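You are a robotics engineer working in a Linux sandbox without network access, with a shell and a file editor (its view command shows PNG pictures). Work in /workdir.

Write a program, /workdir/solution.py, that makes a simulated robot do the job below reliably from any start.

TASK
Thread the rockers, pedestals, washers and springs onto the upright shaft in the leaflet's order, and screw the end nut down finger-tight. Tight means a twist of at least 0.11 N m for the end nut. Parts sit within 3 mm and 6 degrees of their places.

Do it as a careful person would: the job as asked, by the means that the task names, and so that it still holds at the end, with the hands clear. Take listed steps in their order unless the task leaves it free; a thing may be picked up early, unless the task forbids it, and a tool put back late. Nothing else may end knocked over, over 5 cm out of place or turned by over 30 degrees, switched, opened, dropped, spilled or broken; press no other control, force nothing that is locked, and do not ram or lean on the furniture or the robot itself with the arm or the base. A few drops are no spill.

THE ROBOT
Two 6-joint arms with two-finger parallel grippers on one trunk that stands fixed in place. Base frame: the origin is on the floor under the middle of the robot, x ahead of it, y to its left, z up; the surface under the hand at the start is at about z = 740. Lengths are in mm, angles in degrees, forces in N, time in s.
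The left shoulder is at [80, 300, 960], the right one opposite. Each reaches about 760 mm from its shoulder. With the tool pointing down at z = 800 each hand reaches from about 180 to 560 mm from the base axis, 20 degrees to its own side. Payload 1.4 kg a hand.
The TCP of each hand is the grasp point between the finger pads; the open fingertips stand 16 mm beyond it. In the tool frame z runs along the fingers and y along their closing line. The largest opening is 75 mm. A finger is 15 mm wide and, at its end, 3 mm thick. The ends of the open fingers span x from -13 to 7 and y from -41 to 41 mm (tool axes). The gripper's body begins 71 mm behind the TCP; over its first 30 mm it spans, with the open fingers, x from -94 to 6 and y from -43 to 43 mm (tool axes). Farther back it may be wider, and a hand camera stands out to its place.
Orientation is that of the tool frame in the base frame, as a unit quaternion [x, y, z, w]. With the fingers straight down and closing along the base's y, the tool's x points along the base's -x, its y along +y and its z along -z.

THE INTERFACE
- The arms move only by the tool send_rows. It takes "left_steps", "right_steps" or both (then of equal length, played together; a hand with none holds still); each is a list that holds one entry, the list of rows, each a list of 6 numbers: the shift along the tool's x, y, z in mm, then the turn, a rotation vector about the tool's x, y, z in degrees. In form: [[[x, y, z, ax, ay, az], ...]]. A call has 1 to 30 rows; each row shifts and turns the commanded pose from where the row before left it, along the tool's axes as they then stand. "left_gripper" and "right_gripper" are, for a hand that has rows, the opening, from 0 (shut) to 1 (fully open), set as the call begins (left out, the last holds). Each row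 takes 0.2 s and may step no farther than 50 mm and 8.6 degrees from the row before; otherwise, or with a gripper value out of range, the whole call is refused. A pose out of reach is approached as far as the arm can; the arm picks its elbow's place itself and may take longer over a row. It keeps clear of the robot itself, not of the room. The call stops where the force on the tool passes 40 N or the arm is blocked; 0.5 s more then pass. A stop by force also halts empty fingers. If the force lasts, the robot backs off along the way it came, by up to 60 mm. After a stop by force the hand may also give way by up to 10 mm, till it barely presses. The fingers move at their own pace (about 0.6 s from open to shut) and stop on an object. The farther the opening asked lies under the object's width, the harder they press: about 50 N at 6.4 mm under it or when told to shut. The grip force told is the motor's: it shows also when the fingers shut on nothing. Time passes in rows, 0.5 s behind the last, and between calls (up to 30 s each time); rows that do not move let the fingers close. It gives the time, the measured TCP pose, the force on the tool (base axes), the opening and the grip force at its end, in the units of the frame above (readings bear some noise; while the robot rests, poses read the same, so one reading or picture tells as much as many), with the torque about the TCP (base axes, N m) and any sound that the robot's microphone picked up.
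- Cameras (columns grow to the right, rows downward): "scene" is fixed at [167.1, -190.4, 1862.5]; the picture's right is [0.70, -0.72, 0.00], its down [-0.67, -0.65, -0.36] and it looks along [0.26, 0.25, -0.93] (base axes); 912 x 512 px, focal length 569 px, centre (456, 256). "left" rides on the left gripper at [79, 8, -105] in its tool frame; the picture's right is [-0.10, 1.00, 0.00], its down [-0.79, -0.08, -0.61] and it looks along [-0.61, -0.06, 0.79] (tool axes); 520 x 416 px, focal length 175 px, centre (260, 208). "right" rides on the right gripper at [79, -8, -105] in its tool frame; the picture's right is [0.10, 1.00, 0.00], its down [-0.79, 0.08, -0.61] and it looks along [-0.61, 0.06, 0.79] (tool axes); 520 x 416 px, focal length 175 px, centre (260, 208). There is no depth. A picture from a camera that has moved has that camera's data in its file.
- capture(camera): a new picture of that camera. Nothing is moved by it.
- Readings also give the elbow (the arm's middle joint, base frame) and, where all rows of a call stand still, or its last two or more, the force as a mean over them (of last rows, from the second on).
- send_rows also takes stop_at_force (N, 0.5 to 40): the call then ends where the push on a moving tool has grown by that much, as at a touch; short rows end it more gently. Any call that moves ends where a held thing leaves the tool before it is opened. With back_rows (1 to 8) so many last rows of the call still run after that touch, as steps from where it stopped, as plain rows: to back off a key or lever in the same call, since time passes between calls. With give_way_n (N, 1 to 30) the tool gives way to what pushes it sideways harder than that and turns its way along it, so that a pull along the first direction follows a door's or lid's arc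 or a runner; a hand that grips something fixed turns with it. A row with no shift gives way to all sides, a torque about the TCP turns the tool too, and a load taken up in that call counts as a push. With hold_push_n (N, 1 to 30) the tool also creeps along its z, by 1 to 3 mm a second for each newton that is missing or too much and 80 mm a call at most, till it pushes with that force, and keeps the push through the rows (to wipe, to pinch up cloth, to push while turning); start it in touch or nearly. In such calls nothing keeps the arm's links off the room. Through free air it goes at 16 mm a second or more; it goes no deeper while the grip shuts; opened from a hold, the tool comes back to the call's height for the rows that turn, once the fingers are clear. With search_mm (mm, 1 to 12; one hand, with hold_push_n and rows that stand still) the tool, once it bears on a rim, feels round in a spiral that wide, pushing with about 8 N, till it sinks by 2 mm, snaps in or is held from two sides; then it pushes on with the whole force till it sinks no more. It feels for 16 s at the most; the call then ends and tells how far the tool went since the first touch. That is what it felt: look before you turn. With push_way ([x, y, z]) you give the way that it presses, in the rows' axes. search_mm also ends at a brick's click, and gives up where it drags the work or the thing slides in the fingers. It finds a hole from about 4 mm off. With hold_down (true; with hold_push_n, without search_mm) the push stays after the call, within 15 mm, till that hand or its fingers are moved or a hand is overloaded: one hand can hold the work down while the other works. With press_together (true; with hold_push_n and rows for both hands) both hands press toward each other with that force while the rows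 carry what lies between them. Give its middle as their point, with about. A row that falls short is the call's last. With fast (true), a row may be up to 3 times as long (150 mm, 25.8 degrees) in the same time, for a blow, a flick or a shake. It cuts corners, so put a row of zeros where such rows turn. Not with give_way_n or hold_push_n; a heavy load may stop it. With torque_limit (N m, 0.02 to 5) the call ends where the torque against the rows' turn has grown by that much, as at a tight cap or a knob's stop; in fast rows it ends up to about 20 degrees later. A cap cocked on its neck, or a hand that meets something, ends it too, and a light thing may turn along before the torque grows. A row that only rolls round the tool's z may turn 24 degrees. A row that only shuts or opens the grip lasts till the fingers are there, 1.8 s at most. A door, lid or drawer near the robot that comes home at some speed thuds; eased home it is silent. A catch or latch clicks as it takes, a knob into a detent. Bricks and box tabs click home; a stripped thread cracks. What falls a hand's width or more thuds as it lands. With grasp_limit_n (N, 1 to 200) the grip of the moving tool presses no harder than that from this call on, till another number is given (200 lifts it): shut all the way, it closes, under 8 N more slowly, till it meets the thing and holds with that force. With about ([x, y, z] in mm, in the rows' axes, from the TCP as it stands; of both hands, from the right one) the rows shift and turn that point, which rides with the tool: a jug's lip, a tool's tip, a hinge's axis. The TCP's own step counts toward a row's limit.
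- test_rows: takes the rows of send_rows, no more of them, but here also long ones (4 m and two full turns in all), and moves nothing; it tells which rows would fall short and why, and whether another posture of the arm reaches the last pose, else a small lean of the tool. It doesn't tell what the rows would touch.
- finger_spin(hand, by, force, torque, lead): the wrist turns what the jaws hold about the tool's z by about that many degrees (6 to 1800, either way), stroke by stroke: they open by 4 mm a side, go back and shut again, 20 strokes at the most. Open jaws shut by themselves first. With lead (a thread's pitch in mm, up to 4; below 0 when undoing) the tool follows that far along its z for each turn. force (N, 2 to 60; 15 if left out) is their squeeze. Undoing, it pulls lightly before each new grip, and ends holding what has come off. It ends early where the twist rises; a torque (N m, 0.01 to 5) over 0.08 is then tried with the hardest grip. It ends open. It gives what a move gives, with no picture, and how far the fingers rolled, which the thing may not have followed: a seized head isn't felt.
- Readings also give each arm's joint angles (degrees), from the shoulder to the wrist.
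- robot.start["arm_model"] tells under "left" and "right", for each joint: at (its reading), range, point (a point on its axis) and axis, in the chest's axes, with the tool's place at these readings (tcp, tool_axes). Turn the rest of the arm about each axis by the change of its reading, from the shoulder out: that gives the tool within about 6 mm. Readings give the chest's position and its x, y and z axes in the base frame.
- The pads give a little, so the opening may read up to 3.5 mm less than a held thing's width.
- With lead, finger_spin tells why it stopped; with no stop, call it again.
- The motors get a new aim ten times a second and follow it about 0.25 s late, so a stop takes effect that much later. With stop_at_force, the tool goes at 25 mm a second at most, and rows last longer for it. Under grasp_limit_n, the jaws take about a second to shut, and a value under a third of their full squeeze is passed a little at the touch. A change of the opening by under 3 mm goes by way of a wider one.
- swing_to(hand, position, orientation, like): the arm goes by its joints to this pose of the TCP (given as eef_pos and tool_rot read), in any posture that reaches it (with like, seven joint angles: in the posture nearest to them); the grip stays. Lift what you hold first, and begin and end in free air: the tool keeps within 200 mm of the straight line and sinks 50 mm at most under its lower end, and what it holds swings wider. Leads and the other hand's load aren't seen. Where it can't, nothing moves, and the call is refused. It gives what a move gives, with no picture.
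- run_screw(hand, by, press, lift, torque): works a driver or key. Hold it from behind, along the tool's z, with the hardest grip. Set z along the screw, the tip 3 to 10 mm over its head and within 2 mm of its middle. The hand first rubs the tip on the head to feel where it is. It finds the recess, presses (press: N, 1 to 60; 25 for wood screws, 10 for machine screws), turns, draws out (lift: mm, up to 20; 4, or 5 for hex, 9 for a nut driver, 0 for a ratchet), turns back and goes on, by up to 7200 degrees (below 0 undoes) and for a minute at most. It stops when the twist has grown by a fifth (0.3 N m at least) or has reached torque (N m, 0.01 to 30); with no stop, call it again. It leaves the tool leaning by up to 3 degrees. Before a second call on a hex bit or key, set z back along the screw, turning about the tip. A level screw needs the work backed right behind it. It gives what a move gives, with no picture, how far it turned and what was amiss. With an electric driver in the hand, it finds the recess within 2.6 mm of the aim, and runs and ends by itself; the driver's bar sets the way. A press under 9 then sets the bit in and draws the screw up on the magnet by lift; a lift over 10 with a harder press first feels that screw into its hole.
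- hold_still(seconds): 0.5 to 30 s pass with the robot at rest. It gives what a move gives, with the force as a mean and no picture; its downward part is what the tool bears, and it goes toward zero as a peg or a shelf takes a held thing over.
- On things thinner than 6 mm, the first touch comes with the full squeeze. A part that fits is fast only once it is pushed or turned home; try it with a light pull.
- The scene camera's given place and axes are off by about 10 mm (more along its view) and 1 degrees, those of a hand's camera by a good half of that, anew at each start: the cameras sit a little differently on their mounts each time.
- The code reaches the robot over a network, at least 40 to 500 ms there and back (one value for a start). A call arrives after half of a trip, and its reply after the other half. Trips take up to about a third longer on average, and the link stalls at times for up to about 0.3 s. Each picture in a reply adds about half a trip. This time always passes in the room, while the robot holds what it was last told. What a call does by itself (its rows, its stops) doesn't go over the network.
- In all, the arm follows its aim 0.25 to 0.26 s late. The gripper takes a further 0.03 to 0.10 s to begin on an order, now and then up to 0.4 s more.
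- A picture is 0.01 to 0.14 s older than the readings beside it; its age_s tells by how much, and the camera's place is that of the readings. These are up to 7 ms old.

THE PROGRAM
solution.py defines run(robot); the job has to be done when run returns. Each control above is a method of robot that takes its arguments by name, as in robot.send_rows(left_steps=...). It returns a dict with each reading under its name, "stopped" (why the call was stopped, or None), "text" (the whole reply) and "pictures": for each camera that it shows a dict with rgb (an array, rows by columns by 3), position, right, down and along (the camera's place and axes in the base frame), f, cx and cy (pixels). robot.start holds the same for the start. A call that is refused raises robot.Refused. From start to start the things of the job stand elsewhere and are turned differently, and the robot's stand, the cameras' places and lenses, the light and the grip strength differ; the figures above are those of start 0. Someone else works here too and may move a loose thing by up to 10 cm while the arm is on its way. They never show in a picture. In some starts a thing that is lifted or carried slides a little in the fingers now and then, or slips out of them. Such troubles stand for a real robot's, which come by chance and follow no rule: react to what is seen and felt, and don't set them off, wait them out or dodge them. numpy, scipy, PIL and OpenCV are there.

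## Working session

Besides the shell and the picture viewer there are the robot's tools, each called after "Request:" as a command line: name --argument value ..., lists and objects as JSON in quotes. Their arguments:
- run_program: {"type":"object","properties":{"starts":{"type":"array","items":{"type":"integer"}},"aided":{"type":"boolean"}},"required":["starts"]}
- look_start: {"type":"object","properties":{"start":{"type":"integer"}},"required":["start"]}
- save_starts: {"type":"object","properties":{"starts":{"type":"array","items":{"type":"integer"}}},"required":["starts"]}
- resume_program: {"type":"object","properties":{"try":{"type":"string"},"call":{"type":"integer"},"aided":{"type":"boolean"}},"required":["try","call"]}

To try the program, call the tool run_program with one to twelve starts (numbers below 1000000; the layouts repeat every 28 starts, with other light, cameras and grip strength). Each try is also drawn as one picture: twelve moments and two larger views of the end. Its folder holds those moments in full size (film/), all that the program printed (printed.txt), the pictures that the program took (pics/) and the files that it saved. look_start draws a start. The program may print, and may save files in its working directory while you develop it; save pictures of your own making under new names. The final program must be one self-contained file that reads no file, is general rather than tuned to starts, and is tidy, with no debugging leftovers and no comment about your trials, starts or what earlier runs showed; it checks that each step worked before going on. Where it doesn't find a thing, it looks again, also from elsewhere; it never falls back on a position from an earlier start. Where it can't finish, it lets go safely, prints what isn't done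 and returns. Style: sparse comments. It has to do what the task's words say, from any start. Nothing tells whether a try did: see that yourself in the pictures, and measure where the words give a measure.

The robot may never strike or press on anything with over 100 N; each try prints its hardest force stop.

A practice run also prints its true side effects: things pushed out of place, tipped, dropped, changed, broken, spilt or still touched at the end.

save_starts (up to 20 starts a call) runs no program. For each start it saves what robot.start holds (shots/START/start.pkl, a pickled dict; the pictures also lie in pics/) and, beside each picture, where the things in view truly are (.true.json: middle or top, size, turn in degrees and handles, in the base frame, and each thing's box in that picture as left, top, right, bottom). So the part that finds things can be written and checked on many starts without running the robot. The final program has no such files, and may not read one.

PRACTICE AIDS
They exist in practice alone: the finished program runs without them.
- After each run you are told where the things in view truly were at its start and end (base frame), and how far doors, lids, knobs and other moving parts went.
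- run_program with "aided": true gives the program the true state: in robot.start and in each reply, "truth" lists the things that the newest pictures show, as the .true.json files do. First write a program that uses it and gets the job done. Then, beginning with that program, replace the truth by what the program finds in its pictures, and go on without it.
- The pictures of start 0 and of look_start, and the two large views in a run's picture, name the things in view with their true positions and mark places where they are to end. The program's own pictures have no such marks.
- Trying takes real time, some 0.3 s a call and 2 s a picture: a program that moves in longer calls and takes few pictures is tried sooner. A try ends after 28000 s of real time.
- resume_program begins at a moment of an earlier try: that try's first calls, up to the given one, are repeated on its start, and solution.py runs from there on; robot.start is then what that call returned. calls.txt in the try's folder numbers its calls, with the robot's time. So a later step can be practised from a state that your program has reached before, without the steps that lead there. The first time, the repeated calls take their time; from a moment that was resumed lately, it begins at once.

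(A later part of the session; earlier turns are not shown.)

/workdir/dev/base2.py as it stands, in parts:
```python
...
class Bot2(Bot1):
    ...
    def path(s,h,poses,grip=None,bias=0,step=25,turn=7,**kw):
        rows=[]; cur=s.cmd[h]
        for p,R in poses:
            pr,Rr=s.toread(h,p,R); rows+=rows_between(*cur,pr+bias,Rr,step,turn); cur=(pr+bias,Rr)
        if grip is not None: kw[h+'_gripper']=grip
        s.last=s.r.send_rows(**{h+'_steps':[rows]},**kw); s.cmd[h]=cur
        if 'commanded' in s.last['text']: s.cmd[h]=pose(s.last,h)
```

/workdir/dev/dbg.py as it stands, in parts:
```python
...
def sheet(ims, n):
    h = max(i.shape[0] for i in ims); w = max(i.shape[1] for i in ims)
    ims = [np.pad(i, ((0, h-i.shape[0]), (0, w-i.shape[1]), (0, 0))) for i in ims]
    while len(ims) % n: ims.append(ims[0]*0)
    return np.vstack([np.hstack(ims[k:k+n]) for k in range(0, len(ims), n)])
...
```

View /tmp/a.png

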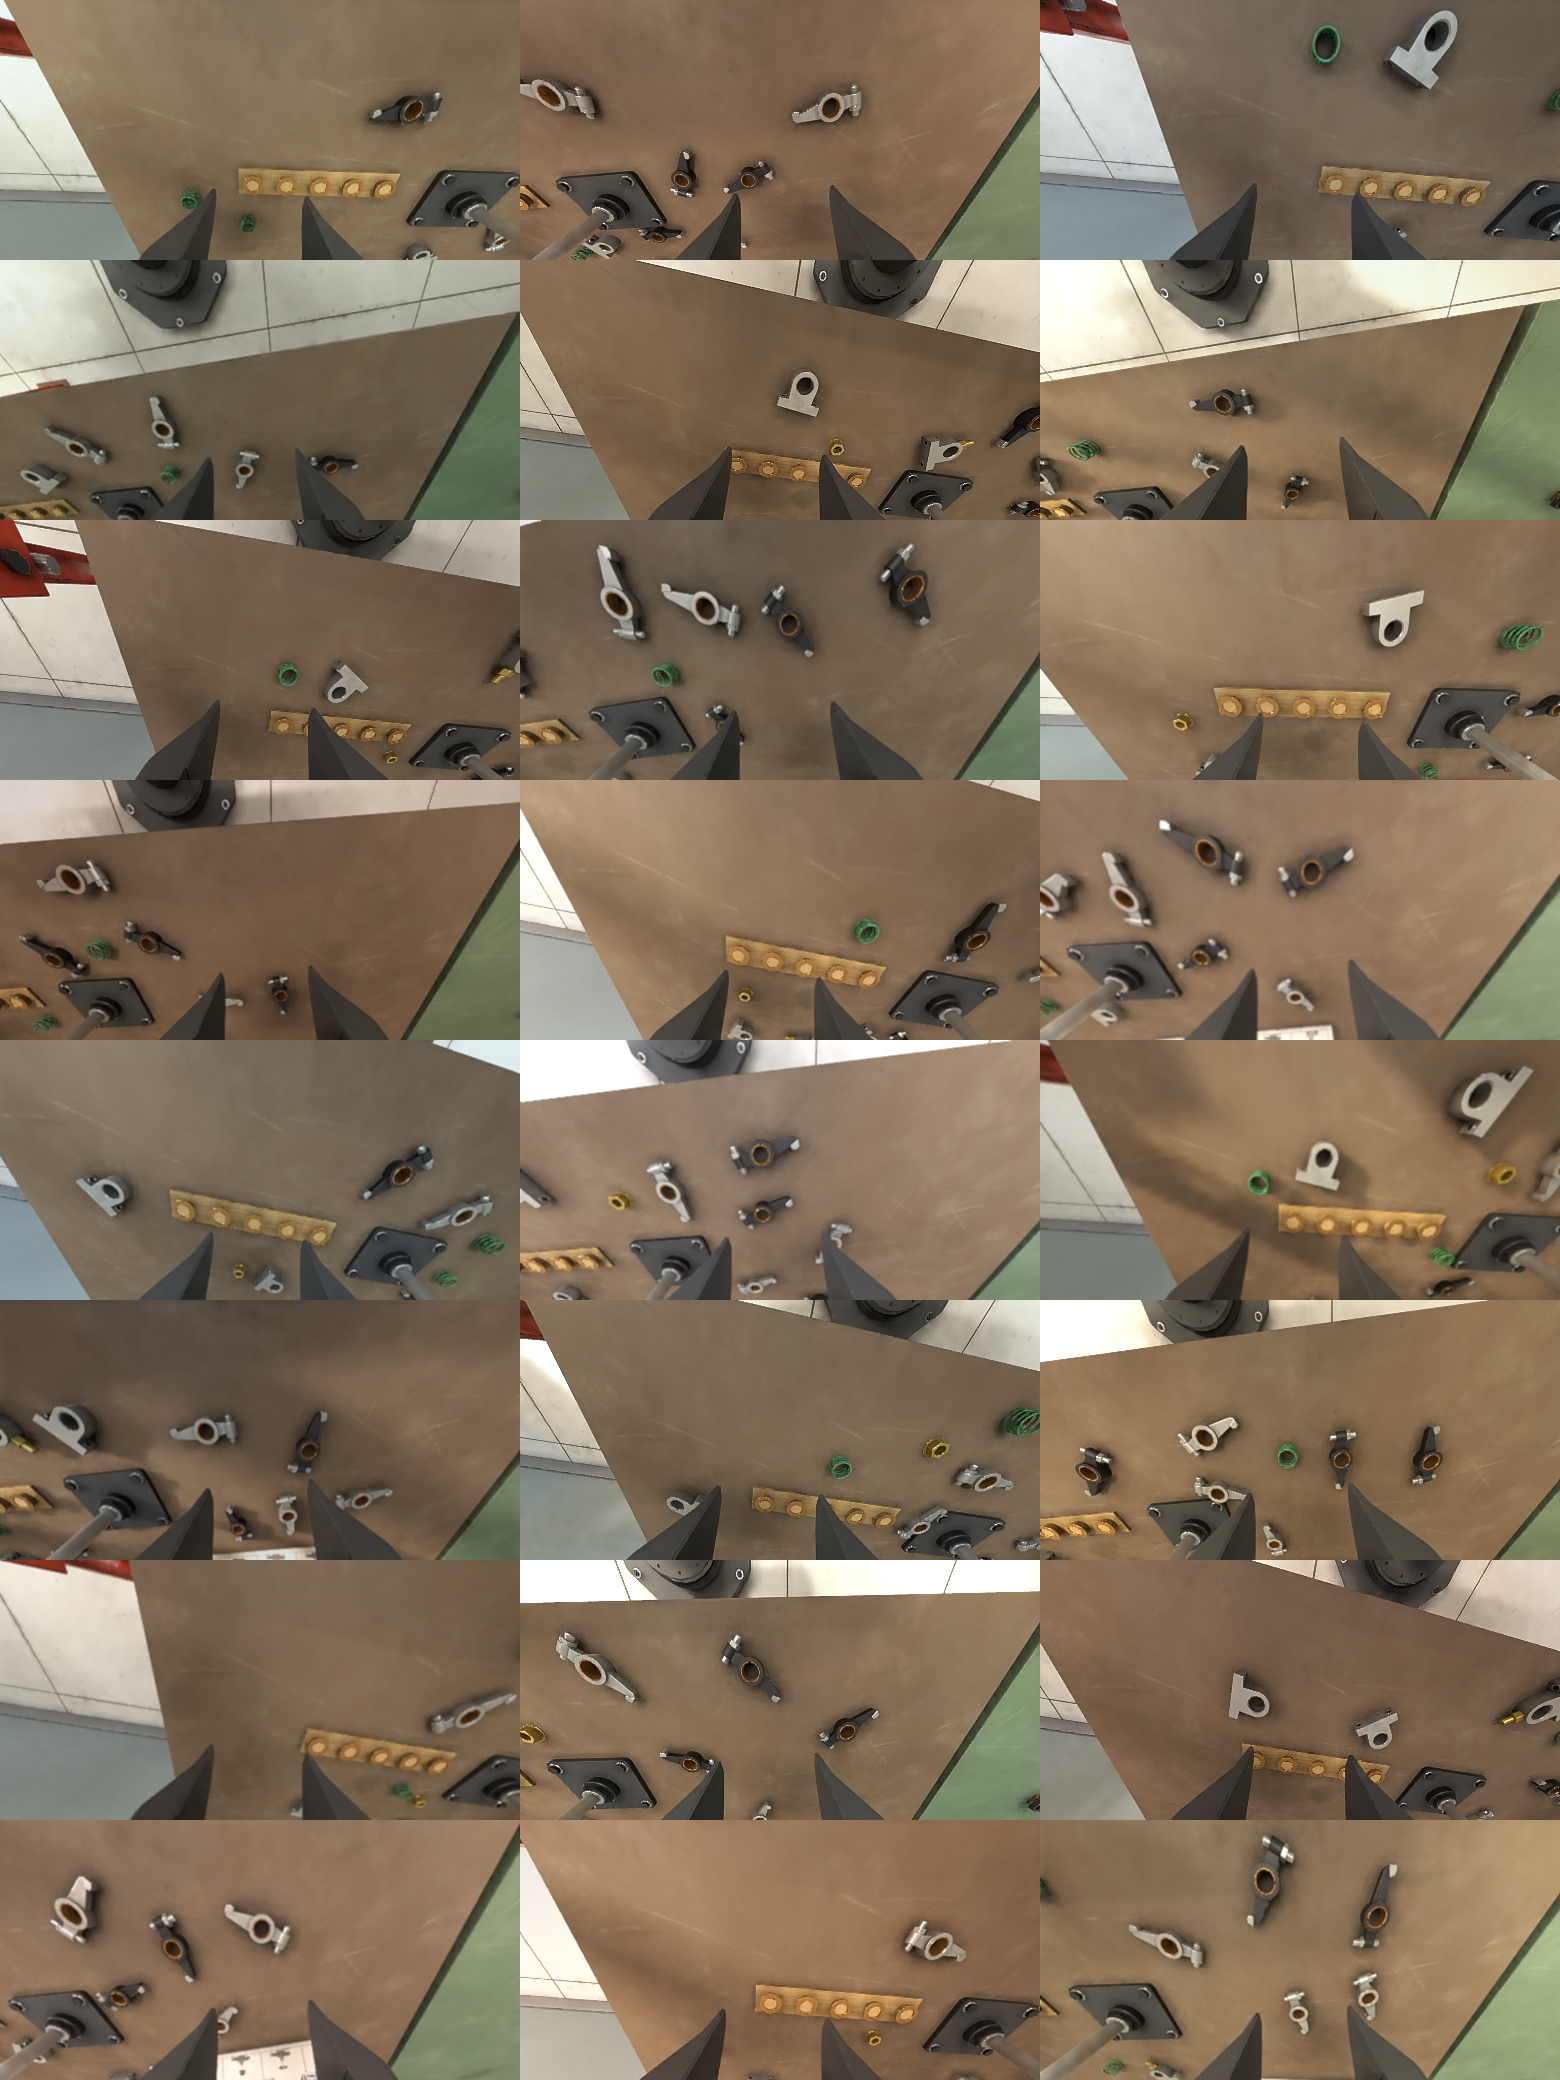

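```bash
cd /workdir && cat > /tmp/c.py <<'E'
import sys; sys.path.insert(0,'/workdir/dev')
from dbg import *; import pickle
np.set_printoptions(precision=2,suppress=True,linewidth=200)
ims=[]
for s in (2,3,9,12,13,14,15,16,20,23):
    st=pickle.load(open(f'/workdir/shots/{s}/start.pkl','rb'))
    rgb=st['pictures']['right' if s%2==0 else 'left']['rgb'][:260]
    g=np.log(cv2.GaussianBlur(rgb.astype(np.float32),(0,0),.8)+8)
    f=np.dstack([g.mean(2),g[...,0]-g[...,2],g[...,1]-(g[...,0]+g[...,2])/2])
    m=np.median(f[60:180,150:370].reshape(-1,3),0); print(s,m); d=f-m
    ims+= [np.clip(128+d[...,[k,k,k]]*sc,0,255).astype(np.uint8) for k,sc in ((0,150),(1,300),(2,500))]
cv2.imwrite('/tmp/a.png',sheet(ims,3)[:2100])
E
python /tmp/c.py
```

```text
2 [4.66 0.28 0.02]
3 [4.54 0.33 0.05]
9 [4.55 0.48 0.01]
12 [4.71 0.28 0.03]
13 [4.86 0.32 0.  ]
14 [4.86 0.5  0.04]
15 [4.46 0.36 0.01]
16 [4.69 0.37 0.03]
20 [4.61 0.46 0.01]
23 [4.8  0.46 0.04]
```

View /tmp/a.png

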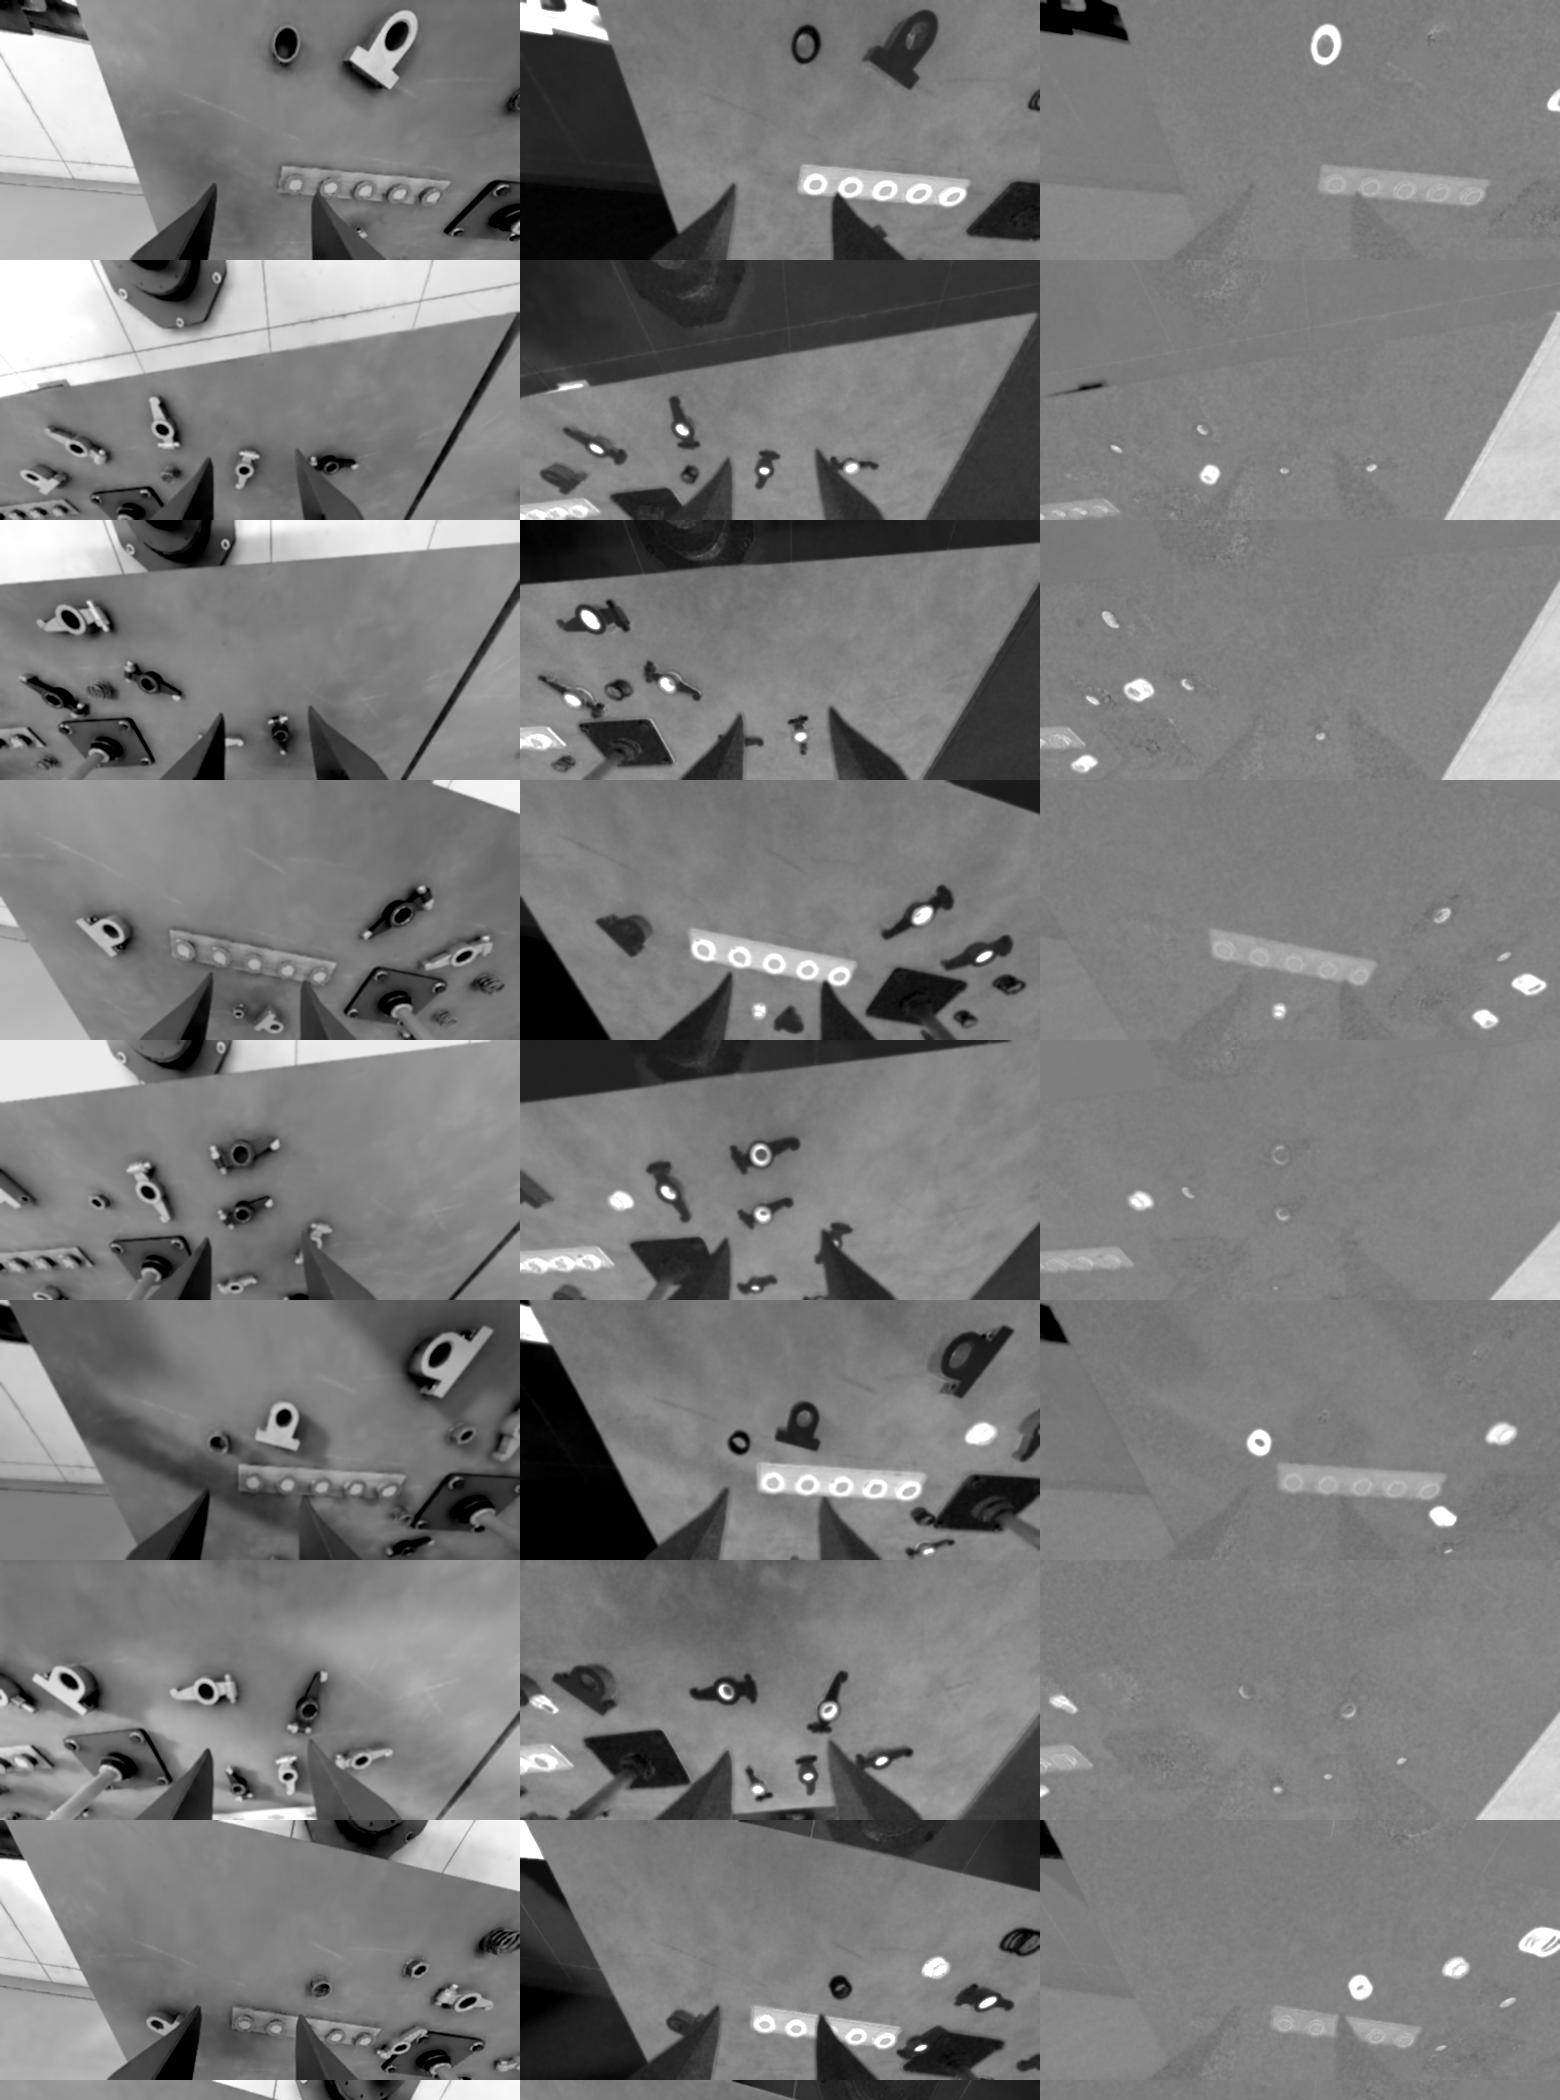

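```bash
cd /workdir && cat > /tmp/c.py <<'E'
import sys; sys.path.insert(0,'/workdir/dev')
from dbg import *; import pickle
np.set_printoptions(precision=2,suppress=True,linewidth=200)
ims=[]
for s in range(0,40,2):
    st=pickle.load(open(f'/workdir/shots/{s}/start.pkl','rb')); H=0
    for h in('left','right'):
        rgb=st['pictures'][h]['rgb'][:200]
        g=np.log(cv2.GaussianBlur(rgb.astype(np.float32),(0,0),.8)+8)
        f=np.dstack([g.mean(2),g[...,0]-g[...,2],g[...,1]-(g[...,0]+g[...,2])/2])
        m=np.median(f[60:180,150:370].reshape(-1,3),0); d=(f-m).reshape(-1,3)
        H=H+np.histogram2d(-d[:,2],d[:,1],bins=(100,160),range=((-.8,.2),(-.6,1.0)))[0]
    im=cv2.resize(np.clip(np.log1p(H)*60,0,255).astype(np.uint8),None,fx=2,fy=2,interpolation=0)[...,None].repeat(3,2)
    for x in range(0,320,40): im[:,x,1]=70
    for y in range(0,200,40): im[y,:,1]=70
    im[160,:,2]=160; im[:,120,2]=160
    ims.append(im)
cv2.imwrite('/tmp/a.png',sheet(ims,5))
E
python /tmp/c.py
```

```text
(no output)
```

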